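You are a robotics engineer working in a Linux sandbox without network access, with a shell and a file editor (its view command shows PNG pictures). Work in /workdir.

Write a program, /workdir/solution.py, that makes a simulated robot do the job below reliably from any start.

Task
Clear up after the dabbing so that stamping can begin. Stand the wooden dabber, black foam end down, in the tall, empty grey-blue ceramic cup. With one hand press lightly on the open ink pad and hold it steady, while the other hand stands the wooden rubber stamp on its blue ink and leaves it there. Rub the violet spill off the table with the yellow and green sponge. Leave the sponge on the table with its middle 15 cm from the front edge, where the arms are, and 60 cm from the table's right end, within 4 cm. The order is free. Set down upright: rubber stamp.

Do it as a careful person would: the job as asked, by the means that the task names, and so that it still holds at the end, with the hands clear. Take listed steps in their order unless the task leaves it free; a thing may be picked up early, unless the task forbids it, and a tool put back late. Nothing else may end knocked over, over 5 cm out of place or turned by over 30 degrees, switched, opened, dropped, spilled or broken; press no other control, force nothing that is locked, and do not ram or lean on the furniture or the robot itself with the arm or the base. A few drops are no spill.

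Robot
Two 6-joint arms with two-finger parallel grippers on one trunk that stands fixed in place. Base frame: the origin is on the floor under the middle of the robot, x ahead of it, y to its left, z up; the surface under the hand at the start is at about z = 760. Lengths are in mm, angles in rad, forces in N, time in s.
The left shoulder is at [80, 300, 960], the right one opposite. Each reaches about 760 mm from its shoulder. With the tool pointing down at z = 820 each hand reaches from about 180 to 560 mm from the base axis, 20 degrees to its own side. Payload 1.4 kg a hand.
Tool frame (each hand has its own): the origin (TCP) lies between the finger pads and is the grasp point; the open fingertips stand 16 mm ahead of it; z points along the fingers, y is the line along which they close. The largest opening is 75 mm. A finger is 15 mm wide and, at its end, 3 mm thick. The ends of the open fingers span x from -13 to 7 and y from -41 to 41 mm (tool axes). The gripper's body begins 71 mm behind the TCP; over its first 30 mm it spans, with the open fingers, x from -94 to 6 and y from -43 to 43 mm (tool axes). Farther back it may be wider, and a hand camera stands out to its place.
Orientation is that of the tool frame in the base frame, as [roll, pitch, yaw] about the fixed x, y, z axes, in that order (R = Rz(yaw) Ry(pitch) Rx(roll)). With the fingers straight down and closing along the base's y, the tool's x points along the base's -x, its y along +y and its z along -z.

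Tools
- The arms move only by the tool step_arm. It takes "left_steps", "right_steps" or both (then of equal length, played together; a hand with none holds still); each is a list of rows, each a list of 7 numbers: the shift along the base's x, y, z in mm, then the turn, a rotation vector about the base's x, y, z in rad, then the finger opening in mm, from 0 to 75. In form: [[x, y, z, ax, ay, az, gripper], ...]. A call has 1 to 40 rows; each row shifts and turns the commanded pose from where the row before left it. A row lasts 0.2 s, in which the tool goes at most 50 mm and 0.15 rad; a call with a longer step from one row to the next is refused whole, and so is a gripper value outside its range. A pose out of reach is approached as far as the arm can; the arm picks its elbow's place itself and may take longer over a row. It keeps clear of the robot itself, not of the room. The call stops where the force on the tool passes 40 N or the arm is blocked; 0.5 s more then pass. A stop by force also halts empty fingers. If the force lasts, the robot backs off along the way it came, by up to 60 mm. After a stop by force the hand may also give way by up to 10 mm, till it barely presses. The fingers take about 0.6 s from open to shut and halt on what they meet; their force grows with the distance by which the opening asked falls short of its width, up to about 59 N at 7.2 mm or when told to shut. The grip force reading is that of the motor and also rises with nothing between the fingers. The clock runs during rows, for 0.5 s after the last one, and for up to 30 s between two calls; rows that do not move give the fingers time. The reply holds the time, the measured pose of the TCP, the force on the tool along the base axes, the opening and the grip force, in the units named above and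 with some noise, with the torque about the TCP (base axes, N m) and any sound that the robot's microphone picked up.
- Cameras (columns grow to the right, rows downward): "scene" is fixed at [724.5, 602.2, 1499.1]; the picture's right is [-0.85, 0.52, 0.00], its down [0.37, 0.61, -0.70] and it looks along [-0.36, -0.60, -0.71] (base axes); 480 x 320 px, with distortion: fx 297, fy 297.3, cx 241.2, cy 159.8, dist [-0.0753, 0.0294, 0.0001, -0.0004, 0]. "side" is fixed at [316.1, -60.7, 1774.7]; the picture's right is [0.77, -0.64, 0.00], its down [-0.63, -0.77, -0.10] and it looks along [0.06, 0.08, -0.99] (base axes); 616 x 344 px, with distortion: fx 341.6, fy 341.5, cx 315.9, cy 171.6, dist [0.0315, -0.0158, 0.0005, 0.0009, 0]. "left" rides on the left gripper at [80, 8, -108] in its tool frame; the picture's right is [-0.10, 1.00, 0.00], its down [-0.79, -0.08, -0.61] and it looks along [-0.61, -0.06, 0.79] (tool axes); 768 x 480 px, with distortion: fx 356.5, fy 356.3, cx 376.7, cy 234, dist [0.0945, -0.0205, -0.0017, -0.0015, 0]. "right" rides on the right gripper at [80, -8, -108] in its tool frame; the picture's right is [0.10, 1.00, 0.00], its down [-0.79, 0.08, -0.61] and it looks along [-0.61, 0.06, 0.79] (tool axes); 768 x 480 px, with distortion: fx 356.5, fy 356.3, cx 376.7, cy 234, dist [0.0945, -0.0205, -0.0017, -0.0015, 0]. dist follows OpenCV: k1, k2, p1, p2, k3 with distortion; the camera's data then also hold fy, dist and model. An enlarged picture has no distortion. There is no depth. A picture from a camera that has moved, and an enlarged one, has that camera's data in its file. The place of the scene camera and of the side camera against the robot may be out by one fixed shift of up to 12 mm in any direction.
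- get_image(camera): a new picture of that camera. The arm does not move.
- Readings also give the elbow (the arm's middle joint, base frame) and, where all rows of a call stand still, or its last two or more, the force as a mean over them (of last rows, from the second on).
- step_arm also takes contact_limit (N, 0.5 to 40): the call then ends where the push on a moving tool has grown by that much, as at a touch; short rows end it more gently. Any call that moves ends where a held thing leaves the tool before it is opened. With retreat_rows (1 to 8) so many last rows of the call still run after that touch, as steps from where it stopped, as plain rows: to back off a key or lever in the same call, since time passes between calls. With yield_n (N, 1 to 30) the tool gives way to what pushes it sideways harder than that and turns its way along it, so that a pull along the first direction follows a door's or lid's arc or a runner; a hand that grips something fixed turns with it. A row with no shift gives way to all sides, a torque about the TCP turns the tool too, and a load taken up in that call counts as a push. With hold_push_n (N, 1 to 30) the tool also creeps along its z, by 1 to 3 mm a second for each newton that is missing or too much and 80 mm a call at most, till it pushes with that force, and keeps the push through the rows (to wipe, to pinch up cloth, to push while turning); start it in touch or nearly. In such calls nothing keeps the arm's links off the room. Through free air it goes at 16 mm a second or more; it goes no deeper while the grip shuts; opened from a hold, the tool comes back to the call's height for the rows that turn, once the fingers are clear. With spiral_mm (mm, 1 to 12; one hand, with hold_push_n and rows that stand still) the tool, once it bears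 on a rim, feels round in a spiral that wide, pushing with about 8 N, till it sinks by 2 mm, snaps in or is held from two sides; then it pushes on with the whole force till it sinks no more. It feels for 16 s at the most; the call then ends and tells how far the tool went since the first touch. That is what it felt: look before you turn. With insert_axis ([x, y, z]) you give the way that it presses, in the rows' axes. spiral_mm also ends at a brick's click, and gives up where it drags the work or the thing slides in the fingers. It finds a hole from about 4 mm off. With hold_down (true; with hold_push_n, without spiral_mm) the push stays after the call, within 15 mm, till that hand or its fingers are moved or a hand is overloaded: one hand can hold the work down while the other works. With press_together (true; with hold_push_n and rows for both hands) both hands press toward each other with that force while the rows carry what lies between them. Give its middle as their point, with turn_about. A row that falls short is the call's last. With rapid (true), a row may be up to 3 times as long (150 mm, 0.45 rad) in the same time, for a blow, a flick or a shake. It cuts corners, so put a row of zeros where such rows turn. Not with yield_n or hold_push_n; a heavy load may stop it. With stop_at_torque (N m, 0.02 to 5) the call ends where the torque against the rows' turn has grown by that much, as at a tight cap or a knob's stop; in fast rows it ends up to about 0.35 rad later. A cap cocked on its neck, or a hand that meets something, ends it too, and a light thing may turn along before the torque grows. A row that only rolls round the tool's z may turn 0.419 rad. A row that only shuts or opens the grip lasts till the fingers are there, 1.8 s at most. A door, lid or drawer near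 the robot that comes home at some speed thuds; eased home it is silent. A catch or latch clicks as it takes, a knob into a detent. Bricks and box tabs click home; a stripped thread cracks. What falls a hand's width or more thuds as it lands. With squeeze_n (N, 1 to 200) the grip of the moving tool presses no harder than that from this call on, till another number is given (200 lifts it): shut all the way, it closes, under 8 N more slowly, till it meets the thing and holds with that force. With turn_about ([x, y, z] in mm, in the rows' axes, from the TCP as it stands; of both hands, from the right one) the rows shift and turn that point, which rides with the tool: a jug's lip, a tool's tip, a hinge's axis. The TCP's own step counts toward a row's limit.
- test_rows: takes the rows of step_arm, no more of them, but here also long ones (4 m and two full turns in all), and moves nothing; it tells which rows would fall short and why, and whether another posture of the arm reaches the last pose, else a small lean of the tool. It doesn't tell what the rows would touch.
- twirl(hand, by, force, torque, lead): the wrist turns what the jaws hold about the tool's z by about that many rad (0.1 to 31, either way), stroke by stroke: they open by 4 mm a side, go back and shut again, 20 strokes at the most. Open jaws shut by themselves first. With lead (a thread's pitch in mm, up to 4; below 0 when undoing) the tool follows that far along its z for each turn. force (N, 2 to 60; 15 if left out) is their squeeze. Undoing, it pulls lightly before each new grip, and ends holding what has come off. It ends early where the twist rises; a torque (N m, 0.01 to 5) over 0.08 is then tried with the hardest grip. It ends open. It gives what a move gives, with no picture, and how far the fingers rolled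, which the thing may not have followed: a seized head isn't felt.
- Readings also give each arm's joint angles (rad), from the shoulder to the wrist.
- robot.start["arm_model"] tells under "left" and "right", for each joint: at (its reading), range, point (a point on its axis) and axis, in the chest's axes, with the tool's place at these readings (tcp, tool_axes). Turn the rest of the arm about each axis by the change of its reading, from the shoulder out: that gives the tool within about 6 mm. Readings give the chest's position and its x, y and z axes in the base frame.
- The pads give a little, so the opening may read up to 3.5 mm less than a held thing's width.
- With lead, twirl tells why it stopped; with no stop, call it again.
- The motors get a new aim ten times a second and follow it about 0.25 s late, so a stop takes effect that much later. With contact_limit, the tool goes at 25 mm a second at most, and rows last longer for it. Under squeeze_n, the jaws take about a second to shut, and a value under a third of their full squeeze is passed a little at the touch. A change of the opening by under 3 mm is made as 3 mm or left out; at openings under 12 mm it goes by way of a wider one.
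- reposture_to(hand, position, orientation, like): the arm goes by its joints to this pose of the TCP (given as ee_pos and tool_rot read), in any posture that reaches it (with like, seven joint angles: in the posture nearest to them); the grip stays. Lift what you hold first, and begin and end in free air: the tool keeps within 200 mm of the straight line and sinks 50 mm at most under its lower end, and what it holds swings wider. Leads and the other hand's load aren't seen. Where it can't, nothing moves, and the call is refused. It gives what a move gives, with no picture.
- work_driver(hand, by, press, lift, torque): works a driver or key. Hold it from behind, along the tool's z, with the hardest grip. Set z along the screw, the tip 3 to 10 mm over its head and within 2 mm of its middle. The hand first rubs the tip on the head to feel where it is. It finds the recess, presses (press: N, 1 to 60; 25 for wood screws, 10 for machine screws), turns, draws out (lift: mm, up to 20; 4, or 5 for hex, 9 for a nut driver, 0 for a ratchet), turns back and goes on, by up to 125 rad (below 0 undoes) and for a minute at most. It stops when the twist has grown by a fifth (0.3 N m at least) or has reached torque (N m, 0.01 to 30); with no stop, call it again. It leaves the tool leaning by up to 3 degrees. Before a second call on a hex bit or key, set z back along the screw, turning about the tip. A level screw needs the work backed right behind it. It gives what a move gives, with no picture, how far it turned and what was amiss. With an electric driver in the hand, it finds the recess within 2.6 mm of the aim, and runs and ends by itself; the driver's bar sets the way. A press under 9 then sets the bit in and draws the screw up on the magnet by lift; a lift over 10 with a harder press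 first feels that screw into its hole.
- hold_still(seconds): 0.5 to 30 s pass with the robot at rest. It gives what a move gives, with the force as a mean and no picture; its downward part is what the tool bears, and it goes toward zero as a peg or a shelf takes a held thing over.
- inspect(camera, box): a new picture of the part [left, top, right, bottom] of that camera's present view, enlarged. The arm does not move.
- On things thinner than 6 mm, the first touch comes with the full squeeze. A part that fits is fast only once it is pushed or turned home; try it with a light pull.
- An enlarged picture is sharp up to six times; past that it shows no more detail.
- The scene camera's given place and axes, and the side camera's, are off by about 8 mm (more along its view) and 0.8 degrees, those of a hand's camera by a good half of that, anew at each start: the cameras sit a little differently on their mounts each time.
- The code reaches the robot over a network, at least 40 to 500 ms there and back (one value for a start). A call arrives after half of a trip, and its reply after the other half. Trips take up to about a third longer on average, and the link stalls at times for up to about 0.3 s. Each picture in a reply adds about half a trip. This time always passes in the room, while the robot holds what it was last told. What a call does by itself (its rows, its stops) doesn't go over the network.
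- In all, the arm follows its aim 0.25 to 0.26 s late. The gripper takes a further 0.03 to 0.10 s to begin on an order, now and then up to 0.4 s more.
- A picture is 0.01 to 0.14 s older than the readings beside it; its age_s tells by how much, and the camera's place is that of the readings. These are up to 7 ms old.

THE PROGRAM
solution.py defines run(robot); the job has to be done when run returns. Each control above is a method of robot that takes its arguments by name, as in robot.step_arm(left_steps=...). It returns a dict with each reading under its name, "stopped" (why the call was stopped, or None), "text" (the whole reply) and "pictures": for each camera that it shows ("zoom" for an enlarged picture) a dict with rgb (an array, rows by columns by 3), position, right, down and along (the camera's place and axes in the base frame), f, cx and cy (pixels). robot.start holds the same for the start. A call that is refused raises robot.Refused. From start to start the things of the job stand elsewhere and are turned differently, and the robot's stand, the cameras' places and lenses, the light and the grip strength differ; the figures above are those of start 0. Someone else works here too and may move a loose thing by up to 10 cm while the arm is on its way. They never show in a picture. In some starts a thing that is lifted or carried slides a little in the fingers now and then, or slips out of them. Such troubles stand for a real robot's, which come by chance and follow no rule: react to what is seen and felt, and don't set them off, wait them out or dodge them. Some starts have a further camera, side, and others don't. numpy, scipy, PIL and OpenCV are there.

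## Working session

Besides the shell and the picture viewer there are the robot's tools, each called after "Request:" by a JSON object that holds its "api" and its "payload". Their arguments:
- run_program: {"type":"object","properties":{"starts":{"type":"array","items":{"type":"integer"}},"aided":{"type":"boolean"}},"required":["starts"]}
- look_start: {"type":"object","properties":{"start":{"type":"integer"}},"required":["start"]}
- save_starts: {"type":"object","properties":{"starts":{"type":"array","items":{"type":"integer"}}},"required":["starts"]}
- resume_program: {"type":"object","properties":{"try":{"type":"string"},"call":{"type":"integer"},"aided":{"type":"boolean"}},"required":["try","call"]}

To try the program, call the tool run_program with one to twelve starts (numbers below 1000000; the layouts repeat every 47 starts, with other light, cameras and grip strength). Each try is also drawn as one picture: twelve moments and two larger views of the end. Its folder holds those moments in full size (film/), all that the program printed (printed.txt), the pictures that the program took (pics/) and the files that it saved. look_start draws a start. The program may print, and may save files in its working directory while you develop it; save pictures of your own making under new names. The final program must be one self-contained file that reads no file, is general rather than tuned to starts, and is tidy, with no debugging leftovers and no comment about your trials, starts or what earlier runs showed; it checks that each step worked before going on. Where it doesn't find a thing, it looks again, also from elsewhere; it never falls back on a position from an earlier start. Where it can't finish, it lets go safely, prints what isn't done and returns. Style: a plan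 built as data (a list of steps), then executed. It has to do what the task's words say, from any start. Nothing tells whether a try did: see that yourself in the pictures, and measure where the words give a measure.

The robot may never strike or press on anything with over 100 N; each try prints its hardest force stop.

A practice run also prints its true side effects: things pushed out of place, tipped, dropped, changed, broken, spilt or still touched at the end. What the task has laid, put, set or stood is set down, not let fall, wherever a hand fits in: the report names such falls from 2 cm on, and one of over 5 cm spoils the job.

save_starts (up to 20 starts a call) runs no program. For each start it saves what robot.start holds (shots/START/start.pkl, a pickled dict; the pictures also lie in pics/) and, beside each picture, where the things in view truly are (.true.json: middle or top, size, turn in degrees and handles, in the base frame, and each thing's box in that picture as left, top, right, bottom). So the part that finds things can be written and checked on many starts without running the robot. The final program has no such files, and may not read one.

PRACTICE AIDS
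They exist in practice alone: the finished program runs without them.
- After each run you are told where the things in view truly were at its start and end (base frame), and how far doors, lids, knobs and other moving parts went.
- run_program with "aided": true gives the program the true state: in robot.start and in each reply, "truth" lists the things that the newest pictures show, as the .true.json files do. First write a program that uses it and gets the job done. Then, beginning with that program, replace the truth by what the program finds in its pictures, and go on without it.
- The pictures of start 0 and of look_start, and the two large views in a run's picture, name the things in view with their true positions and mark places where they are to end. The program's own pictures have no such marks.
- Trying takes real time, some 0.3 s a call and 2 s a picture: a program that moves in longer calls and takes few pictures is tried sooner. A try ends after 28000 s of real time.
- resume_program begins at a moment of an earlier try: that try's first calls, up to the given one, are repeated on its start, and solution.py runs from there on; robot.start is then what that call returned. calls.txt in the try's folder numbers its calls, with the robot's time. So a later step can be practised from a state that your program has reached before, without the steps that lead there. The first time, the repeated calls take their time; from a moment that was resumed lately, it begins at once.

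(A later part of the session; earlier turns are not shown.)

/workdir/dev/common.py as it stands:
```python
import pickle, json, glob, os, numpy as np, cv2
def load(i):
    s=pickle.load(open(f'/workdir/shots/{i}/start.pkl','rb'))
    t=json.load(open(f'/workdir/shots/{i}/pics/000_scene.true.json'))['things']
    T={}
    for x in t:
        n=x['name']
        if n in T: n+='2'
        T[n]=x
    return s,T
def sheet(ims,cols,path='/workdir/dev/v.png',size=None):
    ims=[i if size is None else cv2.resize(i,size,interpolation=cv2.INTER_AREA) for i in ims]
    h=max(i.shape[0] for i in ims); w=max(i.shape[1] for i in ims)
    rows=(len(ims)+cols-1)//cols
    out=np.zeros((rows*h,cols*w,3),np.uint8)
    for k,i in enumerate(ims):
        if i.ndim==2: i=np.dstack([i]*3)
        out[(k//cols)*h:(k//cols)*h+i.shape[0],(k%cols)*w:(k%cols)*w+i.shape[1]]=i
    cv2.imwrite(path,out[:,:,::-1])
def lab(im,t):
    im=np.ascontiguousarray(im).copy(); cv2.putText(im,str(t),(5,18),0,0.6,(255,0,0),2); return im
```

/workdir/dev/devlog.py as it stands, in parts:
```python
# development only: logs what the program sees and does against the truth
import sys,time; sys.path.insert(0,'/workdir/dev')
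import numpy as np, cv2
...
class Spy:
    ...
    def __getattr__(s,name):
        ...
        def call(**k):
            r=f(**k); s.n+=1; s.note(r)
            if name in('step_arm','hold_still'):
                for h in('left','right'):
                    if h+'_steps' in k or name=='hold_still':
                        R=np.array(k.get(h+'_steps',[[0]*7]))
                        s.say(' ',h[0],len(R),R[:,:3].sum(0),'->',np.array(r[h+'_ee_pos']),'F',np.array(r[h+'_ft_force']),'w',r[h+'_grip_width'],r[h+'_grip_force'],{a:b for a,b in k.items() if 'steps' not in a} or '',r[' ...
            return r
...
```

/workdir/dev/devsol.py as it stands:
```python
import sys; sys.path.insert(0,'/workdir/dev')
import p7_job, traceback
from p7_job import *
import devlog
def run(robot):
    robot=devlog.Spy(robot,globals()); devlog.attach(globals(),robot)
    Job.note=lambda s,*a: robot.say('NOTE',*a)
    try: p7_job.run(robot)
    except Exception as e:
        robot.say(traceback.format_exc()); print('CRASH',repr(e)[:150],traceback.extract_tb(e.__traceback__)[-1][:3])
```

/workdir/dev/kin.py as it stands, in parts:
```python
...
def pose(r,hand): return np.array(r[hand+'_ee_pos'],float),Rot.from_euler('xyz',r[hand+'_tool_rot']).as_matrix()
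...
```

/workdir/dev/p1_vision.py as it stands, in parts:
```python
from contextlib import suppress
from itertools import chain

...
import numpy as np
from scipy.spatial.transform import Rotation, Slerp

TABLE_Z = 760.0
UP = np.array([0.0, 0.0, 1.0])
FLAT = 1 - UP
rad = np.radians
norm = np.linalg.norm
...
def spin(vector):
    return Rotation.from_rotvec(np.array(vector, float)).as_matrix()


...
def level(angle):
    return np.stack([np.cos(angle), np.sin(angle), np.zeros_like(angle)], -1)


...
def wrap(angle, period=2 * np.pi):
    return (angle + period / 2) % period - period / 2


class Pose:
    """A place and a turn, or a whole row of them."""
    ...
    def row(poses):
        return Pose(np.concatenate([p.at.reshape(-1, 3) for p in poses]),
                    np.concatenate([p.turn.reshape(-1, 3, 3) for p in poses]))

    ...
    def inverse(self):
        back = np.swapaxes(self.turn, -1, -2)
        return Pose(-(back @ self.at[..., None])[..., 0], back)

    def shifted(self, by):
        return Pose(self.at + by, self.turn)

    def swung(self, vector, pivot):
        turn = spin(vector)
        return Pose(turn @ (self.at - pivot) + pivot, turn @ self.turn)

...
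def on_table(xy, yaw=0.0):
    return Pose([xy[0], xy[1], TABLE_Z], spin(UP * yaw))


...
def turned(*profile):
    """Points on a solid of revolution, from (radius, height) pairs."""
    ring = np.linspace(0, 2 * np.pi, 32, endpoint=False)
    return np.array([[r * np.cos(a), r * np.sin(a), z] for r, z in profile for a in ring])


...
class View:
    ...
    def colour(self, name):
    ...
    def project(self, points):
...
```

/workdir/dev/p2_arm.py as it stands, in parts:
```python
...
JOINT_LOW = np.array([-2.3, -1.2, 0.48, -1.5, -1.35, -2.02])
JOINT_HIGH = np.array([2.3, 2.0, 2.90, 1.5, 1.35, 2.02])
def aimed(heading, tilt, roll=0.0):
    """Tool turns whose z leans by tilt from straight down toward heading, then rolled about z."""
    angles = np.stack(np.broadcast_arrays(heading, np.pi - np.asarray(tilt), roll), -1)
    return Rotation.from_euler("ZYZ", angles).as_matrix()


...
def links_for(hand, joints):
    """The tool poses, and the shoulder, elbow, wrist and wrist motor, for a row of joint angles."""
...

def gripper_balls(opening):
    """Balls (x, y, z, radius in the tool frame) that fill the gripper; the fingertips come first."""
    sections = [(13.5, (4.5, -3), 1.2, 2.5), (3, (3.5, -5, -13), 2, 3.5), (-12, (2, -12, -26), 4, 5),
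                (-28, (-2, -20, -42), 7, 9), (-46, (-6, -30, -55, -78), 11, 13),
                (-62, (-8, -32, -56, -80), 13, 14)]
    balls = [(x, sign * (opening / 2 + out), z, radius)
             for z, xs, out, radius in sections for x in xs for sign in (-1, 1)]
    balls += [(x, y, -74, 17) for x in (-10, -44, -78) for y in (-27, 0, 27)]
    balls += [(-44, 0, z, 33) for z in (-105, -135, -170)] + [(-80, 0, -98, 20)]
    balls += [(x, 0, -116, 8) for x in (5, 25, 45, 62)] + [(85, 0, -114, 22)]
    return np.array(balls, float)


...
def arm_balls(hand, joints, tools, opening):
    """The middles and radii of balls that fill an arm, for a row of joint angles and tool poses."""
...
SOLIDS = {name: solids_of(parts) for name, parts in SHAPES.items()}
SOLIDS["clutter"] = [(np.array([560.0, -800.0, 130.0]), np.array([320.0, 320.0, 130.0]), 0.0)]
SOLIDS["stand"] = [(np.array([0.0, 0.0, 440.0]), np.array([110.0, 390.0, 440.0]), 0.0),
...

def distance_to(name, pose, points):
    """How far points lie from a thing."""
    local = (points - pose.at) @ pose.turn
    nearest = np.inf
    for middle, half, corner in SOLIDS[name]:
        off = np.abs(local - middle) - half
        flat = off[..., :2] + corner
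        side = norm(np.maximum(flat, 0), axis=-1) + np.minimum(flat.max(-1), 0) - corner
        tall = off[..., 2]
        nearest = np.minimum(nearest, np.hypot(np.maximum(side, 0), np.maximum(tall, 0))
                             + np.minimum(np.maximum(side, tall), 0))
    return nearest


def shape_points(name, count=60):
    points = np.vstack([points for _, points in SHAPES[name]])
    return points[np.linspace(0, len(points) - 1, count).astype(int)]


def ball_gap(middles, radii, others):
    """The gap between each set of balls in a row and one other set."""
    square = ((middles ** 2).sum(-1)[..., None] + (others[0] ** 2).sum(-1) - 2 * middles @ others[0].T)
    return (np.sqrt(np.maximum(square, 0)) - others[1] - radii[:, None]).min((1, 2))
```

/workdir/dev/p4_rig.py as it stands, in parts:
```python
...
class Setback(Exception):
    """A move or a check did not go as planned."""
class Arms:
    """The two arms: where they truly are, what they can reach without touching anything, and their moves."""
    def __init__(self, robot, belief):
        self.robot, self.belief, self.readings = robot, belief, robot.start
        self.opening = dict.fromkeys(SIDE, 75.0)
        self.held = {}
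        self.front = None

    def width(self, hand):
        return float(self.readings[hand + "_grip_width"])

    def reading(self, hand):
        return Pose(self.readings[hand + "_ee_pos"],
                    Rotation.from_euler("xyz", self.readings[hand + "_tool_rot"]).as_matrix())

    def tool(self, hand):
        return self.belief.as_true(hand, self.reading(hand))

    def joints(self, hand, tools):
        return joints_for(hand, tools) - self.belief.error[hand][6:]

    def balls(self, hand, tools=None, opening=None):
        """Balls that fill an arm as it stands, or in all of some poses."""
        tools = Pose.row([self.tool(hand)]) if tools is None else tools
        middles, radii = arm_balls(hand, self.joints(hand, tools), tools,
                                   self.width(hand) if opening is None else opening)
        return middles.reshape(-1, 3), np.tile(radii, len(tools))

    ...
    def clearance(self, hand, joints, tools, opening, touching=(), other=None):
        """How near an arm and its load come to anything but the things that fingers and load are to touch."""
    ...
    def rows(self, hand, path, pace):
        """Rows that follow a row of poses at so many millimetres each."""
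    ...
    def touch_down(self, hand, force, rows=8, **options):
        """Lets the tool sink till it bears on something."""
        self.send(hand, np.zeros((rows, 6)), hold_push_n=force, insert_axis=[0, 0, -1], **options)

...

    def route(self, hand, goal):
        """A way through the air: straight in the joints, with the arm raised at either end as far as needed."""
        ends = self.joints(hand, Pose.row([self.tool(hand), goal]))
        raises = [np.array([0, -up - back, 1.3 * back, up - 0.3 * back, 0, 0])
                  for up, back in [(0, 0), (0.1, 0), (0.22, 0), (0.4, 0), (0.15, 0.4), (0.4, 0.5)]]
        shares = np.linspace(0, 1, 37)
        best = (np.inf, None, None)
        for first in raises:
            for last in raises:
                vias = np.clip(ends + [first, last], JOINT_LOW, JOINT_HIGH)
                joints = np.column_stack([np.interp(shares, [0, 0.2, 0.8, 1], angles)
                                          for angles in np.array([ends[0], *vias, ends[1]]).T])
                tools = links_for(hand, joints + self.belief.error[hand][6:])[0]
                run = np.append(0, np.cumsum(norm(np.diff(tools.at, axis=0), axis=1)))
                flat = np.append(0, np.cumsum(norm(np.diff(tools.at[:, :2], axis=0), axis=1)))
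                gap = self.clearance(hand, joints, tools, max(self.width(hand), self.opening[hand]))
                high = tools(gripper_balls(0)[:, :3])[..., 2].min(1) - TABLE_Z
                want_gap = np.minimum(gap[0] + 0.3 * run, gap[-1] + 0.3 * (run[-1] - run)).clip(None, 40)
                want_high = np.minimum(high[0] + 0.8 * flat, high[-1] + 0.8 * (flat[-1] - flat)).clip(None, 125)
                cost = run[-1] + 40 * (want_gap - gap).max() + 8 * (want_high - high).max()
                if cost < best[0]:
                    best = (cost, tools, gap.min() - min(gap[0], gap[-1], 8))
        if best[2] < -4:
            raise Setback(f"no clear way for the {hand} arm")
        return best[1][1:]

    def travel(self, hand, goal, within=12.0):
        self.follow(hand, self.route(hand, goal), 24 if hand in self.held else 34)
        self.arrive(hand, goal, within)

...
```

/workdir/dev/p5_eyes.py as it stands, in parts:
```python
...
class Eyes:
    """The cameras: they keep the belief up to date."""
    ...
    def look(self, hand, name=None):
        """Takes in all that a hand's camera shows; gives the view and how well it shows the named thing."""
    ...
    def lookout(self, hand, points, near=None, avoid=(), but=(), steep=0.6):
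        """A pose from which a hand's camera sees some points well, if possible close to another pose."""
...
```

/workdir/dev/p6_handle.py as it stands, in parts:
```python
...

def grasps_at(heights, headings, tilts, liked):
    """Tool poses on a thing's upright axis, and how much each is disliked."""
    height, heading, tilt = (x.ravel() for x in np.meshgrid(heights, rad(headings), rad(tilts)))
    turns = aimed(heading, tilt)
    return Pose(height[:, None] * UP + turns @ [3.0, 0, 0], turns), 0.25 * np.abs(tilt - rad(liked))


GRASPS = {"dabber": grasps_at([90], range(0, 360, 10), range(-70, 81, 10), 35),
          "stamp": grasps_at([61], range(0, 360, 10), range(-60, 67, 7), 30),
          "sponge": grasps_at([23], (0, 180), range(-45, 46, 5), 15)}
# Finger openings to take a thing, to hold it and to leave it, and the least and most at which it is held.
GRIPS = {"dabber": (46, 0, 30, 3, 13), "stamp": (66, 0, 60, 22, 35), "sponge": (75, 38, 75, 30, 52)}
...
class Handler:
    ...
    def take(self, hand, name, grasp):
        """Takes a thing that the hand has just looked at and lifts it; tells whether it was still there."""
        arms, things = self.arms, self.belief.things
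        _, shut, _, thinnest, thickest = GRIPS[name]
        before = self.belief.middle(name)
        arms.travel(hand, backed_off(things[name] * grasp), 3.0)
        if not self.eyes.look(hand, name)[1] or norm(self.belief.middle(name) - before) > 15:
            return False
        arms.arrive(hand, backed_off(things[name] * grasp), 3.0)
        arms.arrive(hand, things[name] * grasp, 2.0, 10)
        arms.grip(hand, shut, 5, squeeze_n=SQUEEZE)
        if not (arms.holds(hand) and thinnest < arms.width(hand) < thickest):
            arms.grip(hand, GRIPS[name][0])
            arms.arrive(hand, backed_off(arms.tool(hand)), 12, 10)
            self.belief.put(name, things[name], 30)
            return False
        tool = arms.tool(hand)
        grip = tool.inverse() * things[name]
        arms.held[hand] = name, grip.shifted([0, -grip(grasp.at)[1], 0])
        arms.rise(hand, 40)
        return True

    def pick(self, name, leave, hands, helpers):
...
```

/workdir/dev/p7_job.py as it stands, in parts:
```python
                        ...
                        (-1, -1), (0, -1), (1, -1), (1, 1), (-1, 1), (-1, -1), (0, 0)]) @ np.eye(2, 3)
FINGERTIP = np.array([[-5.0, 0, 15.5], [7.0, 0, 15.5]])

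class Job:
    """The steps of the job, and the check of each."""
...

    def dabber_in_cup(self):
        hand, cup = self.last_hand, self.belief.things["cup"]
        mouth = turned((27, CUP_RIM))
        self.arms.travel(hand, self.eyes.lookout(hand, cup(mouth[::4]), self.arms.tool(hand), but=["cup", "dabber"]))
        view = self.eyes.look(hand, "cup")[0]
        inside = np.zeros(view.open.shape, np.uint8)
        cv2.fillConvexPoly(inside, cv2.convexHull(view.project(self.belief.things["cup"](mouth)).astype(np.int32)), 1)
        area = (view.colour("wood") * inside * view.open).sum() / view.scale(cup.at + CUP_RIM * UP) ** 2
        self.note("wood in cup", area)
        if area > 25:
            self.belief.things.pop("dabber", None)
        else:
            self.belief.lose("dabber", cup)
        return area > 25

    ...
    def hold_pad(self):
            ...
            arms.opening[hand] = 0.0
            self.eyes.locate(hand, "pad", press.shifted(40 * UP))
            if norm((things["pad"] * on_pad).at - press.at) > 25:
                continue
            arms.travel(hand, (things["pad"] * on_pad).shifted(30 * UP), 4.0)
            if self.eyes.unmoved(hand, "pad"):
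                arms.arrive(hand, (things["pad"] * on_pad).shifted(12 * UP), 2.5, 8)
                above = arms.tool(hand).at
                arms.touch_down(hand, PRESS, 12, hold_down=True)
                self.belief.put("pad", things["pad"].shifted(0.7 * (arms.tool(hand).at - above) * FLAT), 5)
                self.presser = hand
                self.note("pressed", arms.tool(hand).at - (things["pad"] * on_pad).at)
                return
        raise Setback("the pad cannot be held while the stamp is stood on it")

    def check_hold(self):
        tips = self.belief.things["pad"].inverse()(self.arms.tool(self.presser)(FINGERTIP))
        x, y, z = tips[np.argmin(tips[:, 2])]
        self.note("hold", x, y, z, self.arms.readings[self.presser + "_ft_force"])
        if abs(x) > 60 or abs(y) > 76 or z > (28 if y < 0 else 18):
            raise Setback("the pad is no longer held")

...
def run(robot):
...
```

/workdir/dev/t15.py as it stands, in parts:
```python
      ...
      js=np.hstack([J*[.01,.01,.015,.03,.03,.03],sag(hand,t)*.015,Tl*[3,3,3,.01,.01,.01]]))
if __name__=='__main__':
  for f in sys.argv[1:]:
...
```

```bash
cd /workdir/dev; git init -q . 2>/dev/null; git add p*.py devlog.py devsol.py >/dev/null 2>&1; git -c user.email=a@b -c user.name=dev commit -qm "state at run 017" 2>&1 | tail -1
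python3 - <<'EOF'
import re
def sub(f,a,b):
    s=open(f).read(); assert s.count(a)==1,(f,a,s.count(a)); open(f,'w').write(s.replace(a,b))
sub('p6_handle.py','''def grasps_at(heights, headings, tilts, liked):
    """Tool poses on a thing's upright axis, and how much each is disliked."""
    height, heading, tilt = (x.ravel() for x in np.meshgrid(heights, rad(headings), rad(tilts)))
    turns = aimed(heading, tilt)
    return Pose(height[:, None] * UP + turns @ [3.0, 0, 0], turns), 0.25 * np.abs(tilt - rad(liked))


GRASPS = {"dabber": grasps_at([90], range(0, 360, 10), range(-70, 81, 10), 35),
          "stamp": grasps_at([61], range(0, 360, 10), range(-60, 67, 7), 30),
          "sponge": grasps_at([23], (0, 180), range(-45, 46, 5), 15)}
''','''def grasps_at(height, headings, tilts, liked, leans=(0,)):
    """Tool poses on a thing's upright axis, and how much each is disliked; a lean lowers one finger."""
    heading, tilt, lean = (rad(x).ravel() for x in np.meshgrid(headings, tilts, leans))
    turns = aimed(heading, tilt) @ spin(np.outer(lean, [1, 0, 0]))
    return (Pose(np.outer(height + 19 * np.abs(lean), UP) + turns @ [3.0, 0, 0], turns),
            0.25 * np.abs(tilt - rad(liked)) + 2 * np.abs(lean))


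GRASPS = {"dabber": grasps_at(90, range(0, 360, 10), range(-70, 81, 10), 35),
          "stamp": grasps_at(61, range(0, 360, 10), range(-60, 67, 7), 30),
          "sponge": grasps_at(23, (0, 180), range(-45, 46, 5), 15, range(-16, 17, 4))}
''')
sub('p6_handle.py','''        grip = tool.inverse() * things[name]
        arms.held''','''        grip = tool.inverse() * things[name]
        if name == "sponge":
            across = grip.turn[:, 1]
            grip = grip.swung(np.cross(across, [0, np.sign(across[1]), 0]), np.zeros(3))
        arms.held''')
EOF
cat > fake.py <<'EOF'
# development only: kinematic stand-in for the robot and the eyes, to test the planning
import sys,time,pickle,io,contextlib
import p7_job
from p7_job import *
np.set_printoptions(linewidth=200,suppress=True,precision=1)
LAY=pickle.load(open('/workdir/dev/lay.pkl','rb'))
WID={'dabber':8,'stamp':30,'sponge':39}
class Robot:
    class Refused(Exception): pass
    def __init__(s,lay,rng,move=0,drop=None):
        s.W={n:Pose(*p) for n,p in lay['things'].items()}; s.blot=lay['blot']; s.front=Pose(*lay['front']); s.corner=Pose(*lay['corner'])
        s.T={h:Pose([397,300*SIDE[h],886],aimed(0,0)) for h in SIDE}; s.w=dict.fromkeys(SIDE,75.); s.held={}; s.t=0; s.n=0; s.rng=rng; s.wet=True; s.drop=drop; s.log=[]
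        for _ in range(move): s.shove(rng.choice(list(s.W)))
        s.start=s.read()
    def free(s,n,p):
        pts=p(shape_points(n)); f=s.front.inverse()(pts)
        return f[:,0].min()>10 and f[:,0].max()<420 and all(distance_to(o,q,pts).min()>6 for o,q in s.W.items() if o!=n) and norm((s.blot-p.at)[:,:2],axis=1).min()>30
    def shove(s,n):
        for _ in range(50):
            p=s.W[n].swung(UP*s.rng.uniform(-.4,.4),s.W[n].at).shifted(level(np.array(s.rng.uniform(0,7)))*s.rng.uniform(40,100))
            if s.free(n,p): s.W[n]=p; return
    def read(s):
        r=dict(stopped=None,time=s.t,pictures={})
        for h in SIDE:
            r[h+'_ee_pos']=s.T[h].at; r[h+'_tool_rot']=Rotation.from_matrix(s.T[h].turn).as_euler('xyz'); r[h+'_grip_width']=s.w[h]; r[h+'_grip_force']=20*(h in s.held); r[h+'_ft_force']=[0,0,5]
        return r
    def hold_still(s,seconds): return s.read()
    def step_arm(s,left_steps=None,right_steps=None,**o):
        h='left' if left_steps else 'right'; rows=np.array(left_steps or right_steps); s.n+=1; s.t+=.7+.2*len(rows)
        assert len(rows)<=40 and norm(rows[:,:3],axis=1).max()<=50 and norm(rows[:,3:6],axis=1).max()<=.15
        for r in rows:
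            s.T[h]=Pose(s.T[h].at+r[:3],spin(r[3:6])@s.T[h].turn)
            if h in s.held:
                n,g=s.held[h]; s.W[n]=s.T[h]*g
                if s.drop==n and s.W[n].at[2]>800 and s.rng.random()<.08:
                    for _ in range(30):
                        p=on_table(s.W[n].at+s.rng.normal(0,30,3),s.rng.uniform(0,7))*RESTS[n][s.rng.integers(1,len(RESTS[n]))][0]
                        if s.free(n,p): s.W[n]=p; del s.held[h]; s.drop=None; break
        w=rows[-1,6]
        if 'hold_push_n' in o and not rows[:,:3].any():
            if h in s.held:
                n,g=s.held[h]; s.T[h]=s.T[h].shifted(-UP*(10 if len(rows)==20 else 14)); s.W[n]=s.T[h]*g
                if len(rows)==20: s.wet=False
            else: s.T[h]=s.T[h].shifted(-UP*12*('hold_down' in o))
        if 'squeeze_n' in o:
            n=min(WID,key=lambda n:distance_to(n,s.W[n],s.T[h].at[None])[0])
            if distance_to(n,s.W[n],s.T[h].at[None])[0]<14: s.held[h]=n,s.T[h].inverse()*s.W[n]
        if h in s.held and w>WID[s.held[h][0]]+5: del s.held[h]
        s.w[h]=WID[s.held[h][0]] if h in s.held else w
        return s.read()
class V:
    def __init__(s,c): s.camera=c; s.open=None
    def scale(s,p): return 1
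def einit(s,robot,belief,arms):
    s.robot,s.belief,s.arms=robot,belief,arms; s.fixed=['scene']
    s.mount={h:Pose([80,8*SIDE[h],-108]) for h in SIDE}
def know(s):
    for n,p in s.robot.W.items():
        if n not in [x for x,_ in s.arms.held.values()] and not(n=='dabber' and norm((p.at-s.robot.W['cup'].at)[:2])<20): s.belief.put(n,p,2.5); s.belief.lost.discard(n)
Eyes.__init__=einit; Eyes.view=lambda s,c:V(c); Eyes.zoom=lambda s,v,p:v
Eyes.look=lambda s,h,n=None:(know(s),(V(h),1.))[1]; Eyes.survey=lambda s,n,scan=True:(know(s),[])[1]; Eyes.unmoved=lambda s,h,n:True
p7_job.hide=lambda *a:None
R=None
def edge(views,frame,across,along,turns):
    if abs(wrap(frame.yaw-R.front.yaw))<1: return 1000,R.front
    if views[0].camera not in SIDE and not R.seen_end: return 0,frame
    return 300,Pose(R.corner.at,frame.turn)
p7_job.find_edge=edge; p7_job.find_spill=lambda v,a:R.blot
def stains(v,area):
    m=(norm(area[...,None,:2]-R.blot[::9,:2],axis=-1).min(-1)<4)&R.wet; return m,m,np.ones(m.shape,bool)
p7_job.find_stains=stains
Job.wood_in_cup=lambda s,v: 100*(norm((R.W['dabber'].at-R.W['cup'].at)[:2])<20)
def trial(k,seed=0,move=0,drop=None,verbose=False):
    global R
    R=Robot(LAY[k],np.random.default_rng(seed*100+k),move,drop); R.seen_end=k==35 or seed%2; notes=[]
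    Job.note=lambda s,*a: notes.append(a) or (verbose and sys.__stdout__.write('%d %s\n'%(R.t,a)))
    out=io.StringIO(); t=time.process_time()
    with contextlib.redirect_stdout(out):
        try: p7_job.run(R)
        except Setback as e: print('CRASH',e)
    pr=[a for a in notes if a[0]=='press']
    ok=[norm((R.W['dabber'].at-R.W['cup'].at)[:2])<10,norm(R.W['stamp'].at-R.W['pad'](INK))<12,not R.wet,norm((R.W['sponge'](MIDDLE['sponge'])-R.corner([150,600,0]))[:2])<15]
    return all(ok) and not out.getvalue(),'%d/%d %s t%d cpu%d %s %s'%(k,seed,''.join('-+'[int(x)] for x in ok),R.t,time.process_time()-t,' '.join('%s%.1f%s%s'%(a[1][0],a[2],'' if a[3] else 'I',np.round(a[4][:2]).astype(int) if a[4] is not False else '') for a in pr),'; '.join(dict.fromkeys(x.split(': ')[-1] for x in out.getvalue().splitlines())))
if __name__=='__main__':
    import argparse,multiprocessing as mp
    p=argparse.ArgumentParser(); p.add_argument('k',type=int,nargs='*'); p.add_argument('-s',type=int,default=0); p.add_argument('-m',type=int,default=0); p.add_argument('-d'); p.add_argument('-v',action='store_true'); p.add_argument('-a',action='store_true'); a=p.parse_args()
    jobs=[(k,a.s,a.m,a.d,a.v) for k in a.k or range(47)]
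    res=mp.Pool(2).starmap(trial,jobs,1) if len(jobs)>1 else [trial(*jobs[0])]
    for ok,t in res:
        if a.a or not ok: print(t)
    print(sum(ok for ok,_ in res),'of',len(res))
EOF
python3 - <<'EOF'
def sub(f,a,b):
    s=open(f).read(); assert s.count(a)==1,(f,a,s.count(a)); open(f,'w').write(s.replace(a,b))
import os; os.chdir('/workdir/dev')
sub('p7_job.py','''    def dabber_in_cup(self):
        hand, cup = self.last_hand, self.belief.things["cup"]
        mouth = turned((27, CUP_RIM))
        self.arms.travel(hand, self.eyes.lookout(hand, cup(mouth[::4]), self.arms.tool(hand), but=["cup", "dabber"]))
        view = self.eyes.look(hand, "cup")[0]
        inside = np.zeros(view.open.shape, np.uint8)
        cv2.fillConvexPoly(inside, cv2.convexHull(view.project(self.belief.things["cup"](mouth)).astype(np.int32)), 1)
        area = (view.colour("wood") * inside * view.open).sum() / view.scale(cup.at + CUP_RIM * UP) ** 2
''','''    def wood_in_cup(self, view):
        """The area of wood that a view shows in the cup's mouth."""
        cup, inside = self.belief.things["cup"], np.zeros(view.open.shape, np.uint8)
        cv2.fillConvexPoly(inside, cv2.convexHull(view.project(cup(CUP_MOUTH)).astype(np.int32)), 1)
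        return (view.colour("wood") * inside * view.open).sum() / view.scale(cup.at + CUP_RIM * UP) ** 2

    def dabber_in_cup(self):
        hand, cup = self.last_hand, self.belief.things["cup"]
        self.arms.travel(hand, self.eyes.lookout(hand, cup(CUP_MOUTH[::4]), self.arms.tool(hand), but=["cup", "dabber"]))
        area = self.wood_in_cup(self.eyes.look(hand, "cup")[0])
''')
sub('p7_job.py','''FINGERTIP = np''','''CUP_MOUTH = turned((27, CUP_RIM))
FINGERTIP = np''')
EOF
export OMP_NUM_THREADS=1 OPENBLAS_NUM_THREADS=1; time python3 fake.py 0 -a -v
```

```text
bash: line 92: git: command not found
0 ('STEP', 'find the things')
6 ('STEP', 'stand the dabber in the cup')
31 ('wood in cup', np.int64(100))
31 ('STEP', 'stand the stamp on the held pad')
36 ('press', 'right', np.float64(1.4835289833031564), np.True_, array([45.9, 37.1, 11.8]))
46 ('pressed', array([0., 0., 0.]))
64 ('hold', np.float64(32.0), np.float64(38.0), np.float64(2.0), [0, 0, 5])
77 ('stamp', array([-0., -0., -0.]), np.float64(-1.1912267801267543e-14))
77 ('STEP', "measure the table's right front corner")
81 ('front', 1000, array([338., -50., 760.]), np.float64(0.0))
84 ('end', 'right', 300, np.float64(-70.0), array([ 408., -850.,  760.]))
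88 ('end', 'right', 300, np.float64(0.0), array([ 408., -850.,  760.]))
93 ('end', 'right', 300, np.float64(0.0), array([ 408., -850.,  760.]))
93 ('end', 'scene', 0, np.float64(0.0), array([ 408., -850.,  760.]))
93 ('corner', array([ 338., -850.,  760.]), 'goal', array([ 488., -250.,  760.]))
93 ('STEP', 'rub the spill off')
97 ('stains', 'scene', [2840, 2840, 58564])
99 ('stains', 'right', [2840, 2840, 58564])
110 ('rub', array([0. , 0. , 0. , 0. , 0. , 0. , 0. , 0. , 0. , 0. , 0. , 0. , 0. , 0. , 0. , 0. , 0. , 0. , 0. , 0.7, 1. , 1. , 0. , 0. ]))
176 ('stains', 'scene', [0, 0, 58564])
180 ('stains', 'left', [0, 0, 58564])
186 ('stains', 'right', [0, 0, 58564])
189 ('left', 0, 0)
189 ('STEP', 'leave the sponge at its place')
191 ('sponge', array([ 0., -0., 16.]), array([ 488., -250.,  760.]))
0/0 ++++ t194 cpu16 r1.5[46 37] 
1 of 1
real	0m16.856s
user	0m15.580s
sys	0m1.067s
```

```bash
cd /workdir/dev; mkdir -p bak/018 && cp p*.py bak/018/; export OMP_NUM_THREADS=1 OPENBLAS_NUM_THREADS=1; time python3 fake.py -a
```

```text
0/0 ++++ t194 cpu16 r1.5[46 37] 
1/0 ++++ t193 cpu18 r1.5[45 34] 
2/0 ++++ t207 cpu17 r1.6[37 38] 
3/0 ++++ t185 cpu15 r1.4[ 63 -68] 
4/0 ++++ t192 cpu15 r1.8[-4 59] 
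5/0 ++++ t190 cpu15 r1.3[-62 -71] 
6/0 ++++ t200 cpu19 r1.7[29 60] 
7/0 ++-+ t210 cpu21 r1.1[-37  63] the spill is out of reach; rub the spill off
8/0 ++++ t195 cpu15 r1.6[-9 46] 
9/0 ++++ t187 cpu15 l1.7[-37  49] 
10/0 ++++ t200 cpu12 r1.6[ 3 50] 
11/0 ++++ t206 cpu13 r1.4[-61 -70] 
12/0 ++++ t192 cpu14 r0.6[ 46 -80] l-9.0 l-9.0 no clear way for the right arm; the pad cannot be held while the stamp is stood on it; stand the stamp on the held pad
13/0 ++++ t193 cpu18 r1.4[-60 -72] 
14/0 ++++ t188 cpu18 r1.7[-9 55] 
15/0 ++++ t244 cpu22 r1.4[-45  20] l1.8[-5 51] no clear way for the right arm
16/0 ++++ t193 cpu14 r1.3[ 61 -59] 
17/0 ++++ t197 cpu14 l1.5[-44  27] 
18/0 ++++ t194 cpu13 r1.6[-6 49] 
19/0 ++++ t206 cpu15 r1.4[-57 -78] 
20/0 ++++ t190 cpu18 r1.7[36 39] 
21/0 ++++ t193 cpu14 r1.6[-11  55] 
22/0 +-++ t222 cpu27 r1.4[-46  23] r1.4[-46  23] r1.4[-46  23] no clear way for the left arm; stand the stamp on the held pad
23/0 ++++ t196 cpu18 l1.5[36 46] 
24/0 ++++ t203 cpu18 r1.2[ 6 36] 
25/0 ++++ t192 cpu13 r1.4[ 63 -63] 
26/0 ++++ t187 cpu16 r1.8[ 0 48] 
27/0 ++++ t185 cpu17 r1.8[ 1 59] 
28/0 ++++ t195 cpu14 r1.6[-43  55] 
29/0 ++++ t189 cpu15 r1.5[45 54] 
30/0 ++++ t198 cpu19 r1.7[-7 58] 
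31/0 ++++ t190 cpu16 r1.8[ 5 57] 
32/0 +-++ t150 cpu11 l-9.0 l-9.0 l-9.0 the pad cannot be held while the stamp is stood on it; stand the stamp on the held pad
33/0 ++++ t196 cpu16 r1.3[-51 -80] 
34/0 ++++ t189 cpu15 r1.6[-44  39] 
35/0 ++-+ t118 cpu15 r1.5[-11  56] no clear way for the right arm; rub the spill off; leave the sponge at its place; CRASH no clear way for the right arm
36/0 ++++ t196 cpu19 r1.7[ 9 47] 
37/0 ++++ t192 cpu19 r1.8[38 44] 
38/0 ++++ t192 cpu14 r1.7[-39  45] 
39/0 ++++ t188 cpu17 r1.5[-45  34] 
40/0 ++++ t239 cpu21 r1.4[-46  36] l1.7[-1 59] no clear way for the right arm
41/0 ++++ t192 cpu20 r1.4[ 54 -77] 
42/0 ++++ t207 cpu15 r1.2[43 30] 
43/0 ++++ t194 cpu17 r1.4[-60 -75] 
44/0 ++++ t195 cpu13 r1.5[-7 60] 
45/0 ++++ t189 cpu16 r1.7[37 47] 
46/0 ++++ t201 cpu17 r1.5[-44  28] 
40 of 47
real	6m49.171s
user	12m47.260s
sys	0m26.755s
```

```bash
cd /workdir/dev; grep -n "" ../runs/017_start12/log.txt | sed -n '/#45 NOTE press/,/#56/p' | grep -v sight | cut -c1-220; ls ../runs/017_start12/ | head -40 | tr '\n' ' '
```

```text
63:  58.2 #45 NOTE press right 0.3824336782475919 True [ 46.2 -79.6  25.8]
64:  63.3 #46   r 20 [ 258.8  421.4 -113.3] -> [519.5  91.3 864.9] F [-5.7 -9.8  0.8] w 0.0 38.3   
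66:  63.3 #47 look 8 right pad 0.91 cam [-0.3  0.   0.6] [ 0.8 -0.1 -0.2  0.5 -1.8 -1.4] 
67:  65.8 #48   r 6 [103.9 -17.7 -53.3] -> [623.2  71.9 814.2] F [0.3 0.8 0.5] w 0.0 38.7   
69:  65.8 #49 look 9 right None 0.00 cam [-0.2  0.   0.4] [ 0.8 -0.1 -0.2  0.5 -1.8 -1.4] 
75:  69.4 #51   r 4 [-12.5  14.4 -20.5] -> [613.1  87.1 794.6] F [-10.9 -10.7   4. ] w 0.0 38.4   
76:  70.3 #52   r 1 [-2.4 -0.8 -0.9] -> [612.   86.7 795.2] F [-3.9 -5.1  2.2] w 0.0 38.7   
77:  73.4 #53   r 12 [0. 0. 0.] -> [612.8  87.6 768.1] F [-6.7 -7.   4.6] w 0.0 38.9 {'hold_push_n': 3.0, 'insert_axis': [0, 0, -1], 'hold_down': True}  
78:  73.4 #53 NOTE pressed [  2.1   1.4 -13.5]
79:  76.3 #54   l 6 [162.4  34.8 -62.6] -> [425.8 362.5 902.1] F [0.3 0.4 2.5] w 65.9 0.1   
81:  76.3 #55 look 10 left stamp 0.89 cam [-0.3 -0.8  0.4] [-0.3  0.5 -0.6  1.7  1.   1.8] 
82:  78.1 #56   l 2 [ 12.    8.9 -26.7] -> [440.4 372.  877.8] F [2.3 0.2 1.3] w 65.9 0.0   
calls.txt film film.png log.txt look01.jpg look02.jpg look03.jpg look04.jpg look05.jpg look06.jpg look07.jpg look08.jpg look09.jpg look10.jpg look11.jpg look12.jpg look13.jpg look14.jpg look15.jpg look16.jpg look17.jpg look18.jpg look19.jpg look20.jpg look21.jpg look22.jpg look23.jpg look24.jpg look25.jpg pics printed.txt solution.py stains.png 
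```

```bash
cd /workdir/dev; cat > t20.py <<'EOF'
from fake import *
import traceback
route=Arms.route
def r2(s,hand,goal):
    try: return route(s,hand,goal)
    except Setback:
        fr=[f.name for f in traceback.extract_stack()[-6:-1]]
        e=Pose.row([s.tool(hand),goal]); J=s.joints(hand,e)
        m,r=arm_balls(hand,J,e,max(s.width(hand),s.opening[hand]))
        sys.__stdout__.write('%s %s from %s to %s J %s ends %s other %s  otherat %s\n'%(fr,hand,e.at[0],e.at[1],J.round(2).tolist(),s.clearance(hand,J,e,max(s.width(hand),s.opening[hand])),ball_gap(m,r,s.balls(OTHER[hand])),s.tool(OTHER[hand]).at))
        raise
Arms.route=r2
for k in map(int,sys.argv[1:]): print(trial(k)[1])
EOF
export OMP_NUM_THREADS=1 OPENBLAS_NUM_THREADS=1; (python3 t20.py 12 15 22 | uniq | head -12)& python3 t20.py 35 40 | uniq | head -8; wait; python3 -m cProfile -s tottime fake.py 0 | head -24
```

```text
['measure_spill', 'see_spill', 'park', 'park', 'travel'] right from [-147.  -486.1  930.3] to [ 260. -330.  970.] J [[-2.23, 0.26, 1.77, 1.24, -0.12, -0.76], [-0.12, -0.1, 1.96, 1.28, 0.0, -0.12]] ends [ 22.8 116.3] other [555.3 498.6]  otherat [260. 330. 970.]
['run', 'recover', 'park', 'park', 'travel'] right from [-147.  -486.1  930.3] to [ 260. -330.  970.] J [[-2.23, 0.26, 1.77, 1.24, -0.12, -0.76], [-0.12, -0.1, 1.96, 1.28, 0.0, -0.12]] ends [ 22.8 116.3] other [555.3 498.6]  otherat [260. 330. 970.]
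['measure_spill', 'see_spill', 'park', 'park', 'travel'] right from [-147.  -486.1  930.3] to [ 260. -330.  970.] J [[-2.23, 0.26, 1.77, 1.24, -0.12, -0.76], [-0.12, -0.1, 1.96, 1.28, 0.0, -0.12]] ends [ 22.8 116.3] other [555.3 498.6]  otherat [260. 330. 970.]
['run', 'recover', 'park', 'park', 'travel'] right from [-147.  -486.1  930.3] to [ 260. -330.  970.] J [[-2.23, 0.26, 1.77, 1.24, -0.12, -0.76], [-0.12, -0.1, 1.96, 1.28, 0.0, -0.12]] ends [ 22.8 116.3] other [555.3 498.6]  otherat [260. 330. 970.]
['measure_spill', 'see_spill', 'park', 'park', 'travel'] right from [-147.  -486.1  930.3] to [ 260. -330.  970.] J [[-2.23, 0.26, 1.77, 1.24, -0.12, -0.76], [-0.12, -0.1, 1.96, 1.28, 0.0, -0.12]] ends [ 22.8 116.3] other [555.3 498.6]  otherat [260. 330. 970.]
['run', 'recover', 'park', 'park', 'travel'] right from [-147.  -486.1  930.3] to [ 260. -330.  970.] J [[-2.23, 0.26, 1.77, 1.24, -0.12, -0.76], [-0.12, -0.1, 1.96, 1.28, 0.0, -0.12]] ends [ 22.8 116.3] other [555.3 498.6]  otherat [260. 330. 970.]
['trial', 'run', 'sponge_in_place', 'locate', 'travel'] right from [-147.  -486.1  930.3] to [  84.2 -139.7  933.5] J [[-2.23, 0.26, 1.77, 1.24, -0.12, -0.76], [1.82, -0.7, 2.51, 1.04, -0.61, 1.09]] ends [22.8 37.6] other [189.2  53.3]  otherat [ 238.8 -155.4  842.9]
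['run', 'recover', 'park', 'park', 'travel'] right from [-147.  -486.1  930.3] to [ 260. -330.  970.] J [[-2.23, 0.26, 1.77, 1.24, -0.12, -0.76], [-0.12, -0.1, 1.96, 1.28, 0.0, -0.12]] ends [ 22.8 116.3] other [555.3 498.6]  otherat [260. 330. 970.]
['trial', 'run', 'stamp_on_ink', 'park', 'travel'] right from [621.1  74.2 830.8] to [ 260. -330.  970.] J [[0.74, 1.22, 0.92, 0.02, -0.44, -0.94], [-0.12, -0.1, 1.96, 1.28, 0.0, -0.12]] ends [ -8.8 161.9] other [ -3.8 462.8]  otherat [641.5 134.4 883.2]
12/0 ++++ t192 cpu13 r0.6[ 46 -80] l-9.0 l-9.0 no clear way for the right arm; the pad cannot be held while the stamp is stood on it; stand the stamp on the held pad
['trial', 'run', 'stamp_on_ink', 'park', 'travel'] right from [557.3 105.6 816.8] to [ 260. -330.  970.] J [[0.89, 1.37, 0.64, 0.33, -0.77, -0.63], [-0.12, -0.1, 1.96, 1.28, 0.0, -0.12]] ends [ 26.9 161.9] other [ 31.9 251. ]  otherat [521.8  24.1 889.7]
15/0 ++++ t244 cpu19 r1.4[-45  20] l1.8[-5 51] no clear way for the right arm
['bring', 'set_down', 'hover', 'locate', 'travel'] left from [440.9 299.8 858.9] to [540.6   9.6 862.1] J [[-0.03, 0.11, 2.4, -0.15, 0.08, -0.08], [-0.68, 0.93, 1.05, 0.7, 0.66, -0.88]] ends [47.1 31.3] other [52.1 51.3]  otherat [570.1  90.9 771.8]
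['bring', 'set_down', 'hover', 'locate', 'travel'] left from [440.9 299.8 918.9] to [540.6   9.6 862.1] J [[-0.03, -0.03, 2.26, 0.12, 0.08, -0.08], [-0.68, 0.93, 1.05, 0.7, 0.66, -0.88]] ends [61.  29.2] other [66.  51.3]  otherat [570.1  90.9 771.8]
22/0 +-++ t222 cpu24 r1.4[-46  23] r1.4[-46  23] r1.4[-46  23] no clear way for the left arm; stand the stamp on the held pad
1 of 1
         4514649 function calls (4498212 primitive calls) in 15.565 seconds

   Ordered by: internal time

   ncalls  tottime  percall  cumtime  percall filename:lineno(function)
    94182    4.804    0.000    4.804    0.000 {method 'reduce' of 'numpy.ufunc' objects}
     9675    3.227    0.000    7.668    0.001 p2_arm.py:123(distance_to)
     1485    2.933    0.002    3.294    0.002 p2_arm.py:142(ball_gap)
    29301    0.274    0.000    1.609    0.000 _linalg.py:2623(norm)
     7693    0.261    0.000    1.500    0.000 p2_arm.py:43(links_for)
    18860    0.250    0.000    0.809    0.000 numeric.py:1556(cross)
    52518    0.207    0.000    0.314    0.000 _stride_tricks_impl.py:340(_broadcast_to)
     3473    0.203    0.000    0.642    0.000 p2_arm.py:24(joints_for)
   113160    0.195    0.000    0.307    0.000 numeric.py:1420(normalize_axis_tuple)
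    38465    0.183    0.000    0.183    0.000 p2_arm.py:48(along)
    37553    0.166    0.000    0.195    0.000 shape_base.py:380(stack)
     5467    0.151    0.000    0.165    0.000 p1_vision.py:57(__call__)
    56580    0.137    0.000    0.505    0.000 numeric.py:1482(moveaxis)
     1470    0.134    0.000   11.451    0.008 p4_rig.py:43(clearance)
    26125    0.104    0.000    0.322    0.000 p1_vision.py:25(level)
   105810    0.088    0.000    0.088    0.000 {built-in method numpy.array}
       34    0.086    0.003    7.243    0.213 p4_rig.py:148(route)
     1759    0.082    0.000    0.139    0.000 p4_rig.py:22(reading)
```

```bash
cd /workdir/dev; python3 - <<'EOF'
from dv import *
import collections
D=collections.defaultdict(list)
for s in range(47):
    st,T=load(s); tb=T['craft table']
    mid=on_table(tb['top'] if 'top' in tb and isinstance(tb['top'],list) else tb['centre'],rad(tb['yaw']+90)); f=(mid*Pose([-400,0,0])).inverse()
    for p in glob.glob(f'/workdir/shots/{s}/pics/*.true.json'):
        for t in json.load(open(p))['things']:
            if 'centre' in t and 'size' in t: D[t['name']].append([*f(np.array(t['centre'],float)),*t['size']])
for n,a in sorted(D.items(),key=lambda x:np.median(x[1],0)[1]):
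    a=np.array(a); m=np.median(a,0)
    if m[2]+m[5]/2>25 or m[0]<330: print('%-26s at %s size %s spread %s'%(n,m[:3].round().astype(int),m[3:].round().astype(int),np.ptp(a[:,:2],axis=0).round().astype(int)))
EOF
```

```text
rinse jar                  at [ 482 -365   45] size [74 74 90] spread [0 0]
blue paint pot lid         at [ 703 -140   67] size [44 44 13] spread [0 0]
brush pot                  at [270 -10  47] size [70 70 95] spread [168 188]
ink pad                    at [264 166   8] size [110 144  16] spread [220 208]
varnish dabber             at [ 74 172  50] size [ 25  25 100] spread [176 233]
painting turntable         at [412 330  16] size [110 110  32] spread [0 0]
rubber stamp               at [155 341  39] size [62 32 78] spread [263 238]
sanding block              at [362 710  15] size [110  62  30] spread [0 0]
```

```bash
cd /workdir/dev; python3 - <<'EOF'
from common import *
ims=[]
for s,c in((12,'scene'),(35,'side'),(44,'side'),(35,'scene')):
    st,T=load(s); ims.append(lab(st['pictures'][c]['rgb'],s))
sheet(ims,2)
EOF
```

```text
(no output)
```

View /workdir/dev/v.png

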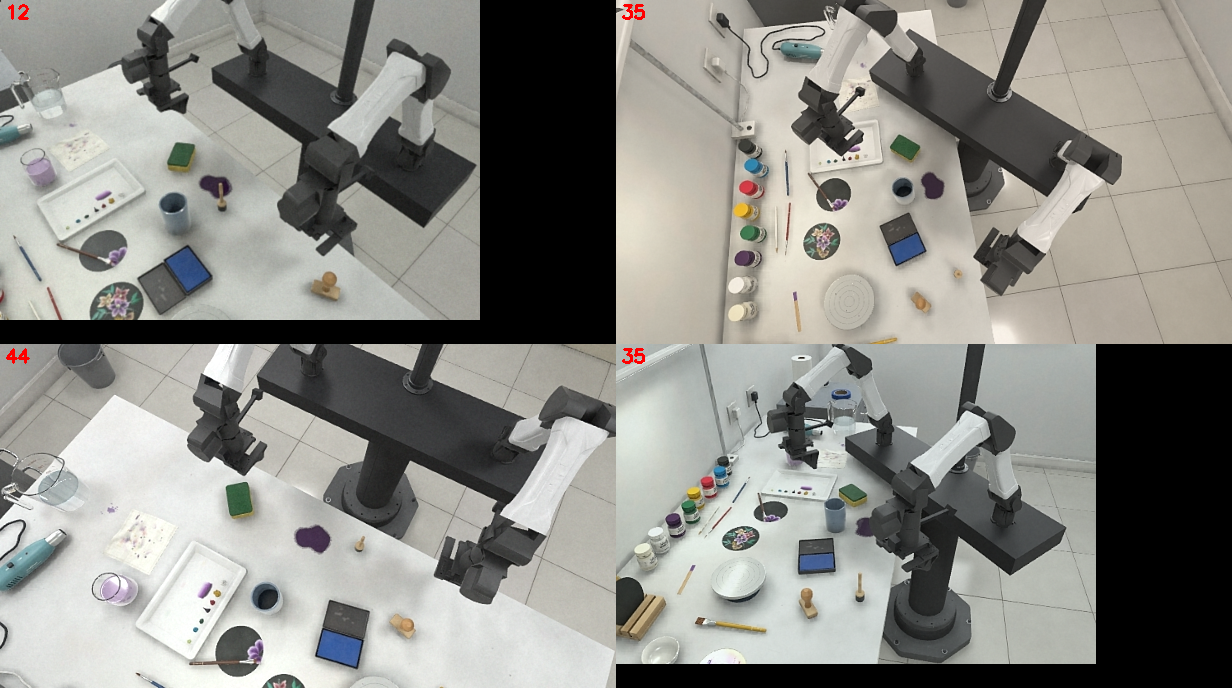

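```bash
cd /workdir/dev; cat > ed.py <<'EOF'
import os; os.chdir('/workdir/dev')
def sub(f,a,b):
    s=open(f).read(); assert s.count(a)==1,(f,a[:60],s.count(a)); open(f,'w').write(s.replace(a,b))
def between(f,a,b,new):
    """replace from the start of a up to (not including) b"""
    s=open(f).read(); assert s.count(a)==1,(f,a,s.count(a)); i=s.index(a); j=s.index(b,i+len(a)) if b else len(s); open(f,'w').write(s[:i]+new+s[j:])
EOF
python3 - <<'EOF'
from ed import *
between('p2_arm.py','def distance_to(','def shape_points','''def distance_to(name, pose, points):
    """How far points lie from a thing."""
    x, y, z = np.moveaxis((points - pose.at) @ pose.turn, -1, 0)
    nearest = np.inf
    for middle, half, corner in SOLIDS[name]:
        long, wide = np.abs(x - middle[0]) - half[0] + corner, np.abs(y - middle[1]) - half[1] + corner
        nearest = np.minimum(nearest, outside(outside(long, wide) - corner, np.abs(z - middle[2]) - half[2]))
    return nearest


''')
sub('p2_arm.py','def distance_to(','''def outside(a, b):
    """The distance to a right-angled corner, from those to its two sides."""
    return np.sqrt(np.maximum(a, 0) ** 2 + np.maximum(b, 0) ** 2) + np.minimum(np.maximum(a, b), 0)


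def distance_to(''')
between('p2_arm.py','def ball_gap(',None,'''def ball_gap(middles, radii, others, far=60.0):
    """The gap between each set of balls in a row and one other set, as far as it matters."""
    centres, sizes = others
    gaps = np.full(middles.shape[:2], far)
    near = np.zeros(gaps.shape, bool)
    for group in np.array_split(np.arange(len(centres)), 1 + len(centres) // 30):
        middle = centres[group].mean(0)
        reach = (norm(centres[group] - middle, axis=1) + sizes[group]).max() + radii + far
        near = np.einsum("ijk,ijk->ij", middles - middle, middles - middle) < reach ** 2
        if near.any():
            found = (cdist(centres[group], middles[near]) - sizes[group, None]).min(0)
            gaps[near] = np.minimum(gaps[near], found - np.broadcast_to(radii, near.shape)[near])
    return gaps.min(1)
'''.replace("    near = np.zeros(gaps.shape, bool)\n",""))
sub('p1_vision.py','from scipy.spatial.transform','from scipy.spatial.distance import cdist\nfrom scipy.spatial.transform')
sub('p2_arm.py','np.array([560.0, -800.0, 130.0]), np.array([320.0, 320.0, 130.0])','np.array([560.0, -800.0, 90.0]), np.array([320.0, 320.0, 90.0])')
between('p4_rig.py','    def route(','    def travel(','''    def detours(self, hand, ends):
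        """Pairs of joint angles to pass near either end of a way: the arm raised or drawn back, then random ones."""
        raises = np.array([[0, -up - back, 1.3 * back, up - 0.3 * back, 0, 0]
                           for up, back in [(0, 0), (0.1, 0), (0.22, 0), (0.4, 0), (0.15, 0.4), (0.4, 0.5)]])
        vias = []
        for end in ends:
            drawn = Pose.row([end.shifted(0.4 * far * UP - far * end.turn[:, 2]) for far in (60, 140)])
            vias.append(np.vstack([self.joints(hand, Pose.row([end])) + raises, self.joints(hand, drawn)]))
        plain = np.array([(first, last) for first in vias[0] for last in vias[1]])
        yield plain
        for _ in range(3):
            yield plain + self.chance.normal([0, -0.2, 0, 0, 0, 0], [0.25, 0.2, 0.35, 0.35, 0.25, 0.2], plain.shape)

    def route(self, hand, goal):
        """A way through the air that keeps high and clear of everything."""
        ends = Pose.row([self.tool(hand), goal])
        start, end = self.joints(hand, ends)
        blend = np.column_stack([np.interp(np.linspace(0, 1, 37), [0, 0.2, 0.8, 1], unit) for unit in np.eye(4)])
        best = (np.inf, None, -np.inf)
        for pairs in self.detours(hand, ends):
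            for vias in pairs.clip(JOINT_LOW, JOINT_HIGH):
                joints = blend @ [start, *vias, end]
                tools = links_for(hand, joints + self.belief.error[hand][6:])[0]
                steps = np.diff(tools.at, axis=0, prepend=tools.at[:1])
                run, flat = np.cumsum(norm(steps, axis=1)), np.cumsum(norm(steps * FLAT, axis=1))
                high = tools(gripper_balls(0)[:, :3])[..., 2].min(1) - TABLE_Z
                want_high = np.minimum(high[0] + 0.8 * flat, high[-1] + 0.8 * (flat[-1] - flat)).clip(None, 125)
                cost = run[-1] + 8 * (want_high - high).max()
                if cost < best[0]:
                    gap = self.clearance(hand, joints, tools, max(self.width(hand), self.opening[hand]))
                    want_gap = np.minimum(gap[0] + 0.3 * run, gap[-1] + 0.3 * (run[-1] - run)).clip(None, 40)
                    cost += 40 * (want_gap - gap).max()
                    if cost < best[0]:
                        best = (cost, tools, gap.min() - min(gap[0], gap[-1], 15))
            if best[2] > -2:
                break
        if best[2] < -9:
            raise Setback(f"no clear way for the {hand} arm")
        return best[1][1:]

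''')
sub('p4_rig.py','''        self.front = None
''','''        self.front = None
        self.chance = np.random.default_rng(0)
''')
sub('p2_arm.py','def gripper_balls(opening):','@lru_cache(maxsize=None)\ndef gripper_balls(opening):')
sub('p1_vision.py','from itertools import chain','from functools import lru_cache\nfrom itertools import chain')
EOF
export OMP_NUM_THREADS=1 OPENBLAS_NUM_THREADS=1; python3 -m cProfile -s tottime fake.py 0 -a | head -18; python3 -c "
import pickle,numpy as np
L=pickle.load(open('lay.pkl','rb'))
for k in(7,32,12): print(k,{n:p[0][:2].round().tolist() for n,p in L[k]['things'].items()},L[k]['blot'].mean(0).round())"
```

```text
0/0 ++++ t191 cpu4 r1.5[46 37] 
1 of 1
         2597002 function calls (2581652 primitive calls) in 4.723 seconds

   Ordered by: internal time

   ncalls  tottime  percall  cumtime  percall filename:lineno(function)
    16188    0.587    0.000    0.587    0.000 p2_arm.py:124(outside)
     3448    0.558    0.000    1.185    0.000 p2_arm.py:129(distance_to)
      386    0.294    0.001    0.639    0.002 p2_arm.py:144(ball_gap)
    32307    0.269    0.000    0.269    0.000 {method 'reduce' of 'numpy.ufunc' objects}
      657    0.171    0.000    0.171    0.000 {built-in method scipy.spatial._distance_pybind.cdist_euclidean}
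     4249    0.149    0.000    0.844    0.000 p2_arm.py:43(links_for)
     3657    0.130    0.000    0.137    0.000 p1_vision.py:59(__call__)
     9910    0.129    0.000    0.426    0.000 numeric.py:1556(cross)
    66356    0.119    0.000    0.188    0.000 numeric.py:1420(normalize_axis_tuple)
    21245    0.117    0.000    0.117    0.000 p2_arm.py:48(along)
    66/63    0.110    0.002    0.113    0.002 {built-in method _imp.create_dynamic}
7 {'dabber': [431.0, 207.0], 'stamp': [695.0, 203.0], 'cup': [606.0, -90.0], 'pad': [652.0, 41.0], 'sponge': [502.0, -310.0]} [500. -49. 760.]
32 {'dabber': [412.0, 108.0], 'stamp': [529.0, 196.0], 'cup': [650.0, -59.0], 'pad': [717.0, 121.0], 'sponge': [431.0, -225.0]} [499. -49. 760.]
12 {'dabber': [487.0, 25.0], 'stamp': [462.0, 368.0], 'cup': [610.0, -8.0], 'pad': [703.0, 116.0], 'sponge': [465.0, -198.0]} [450. -49. 760.]
```

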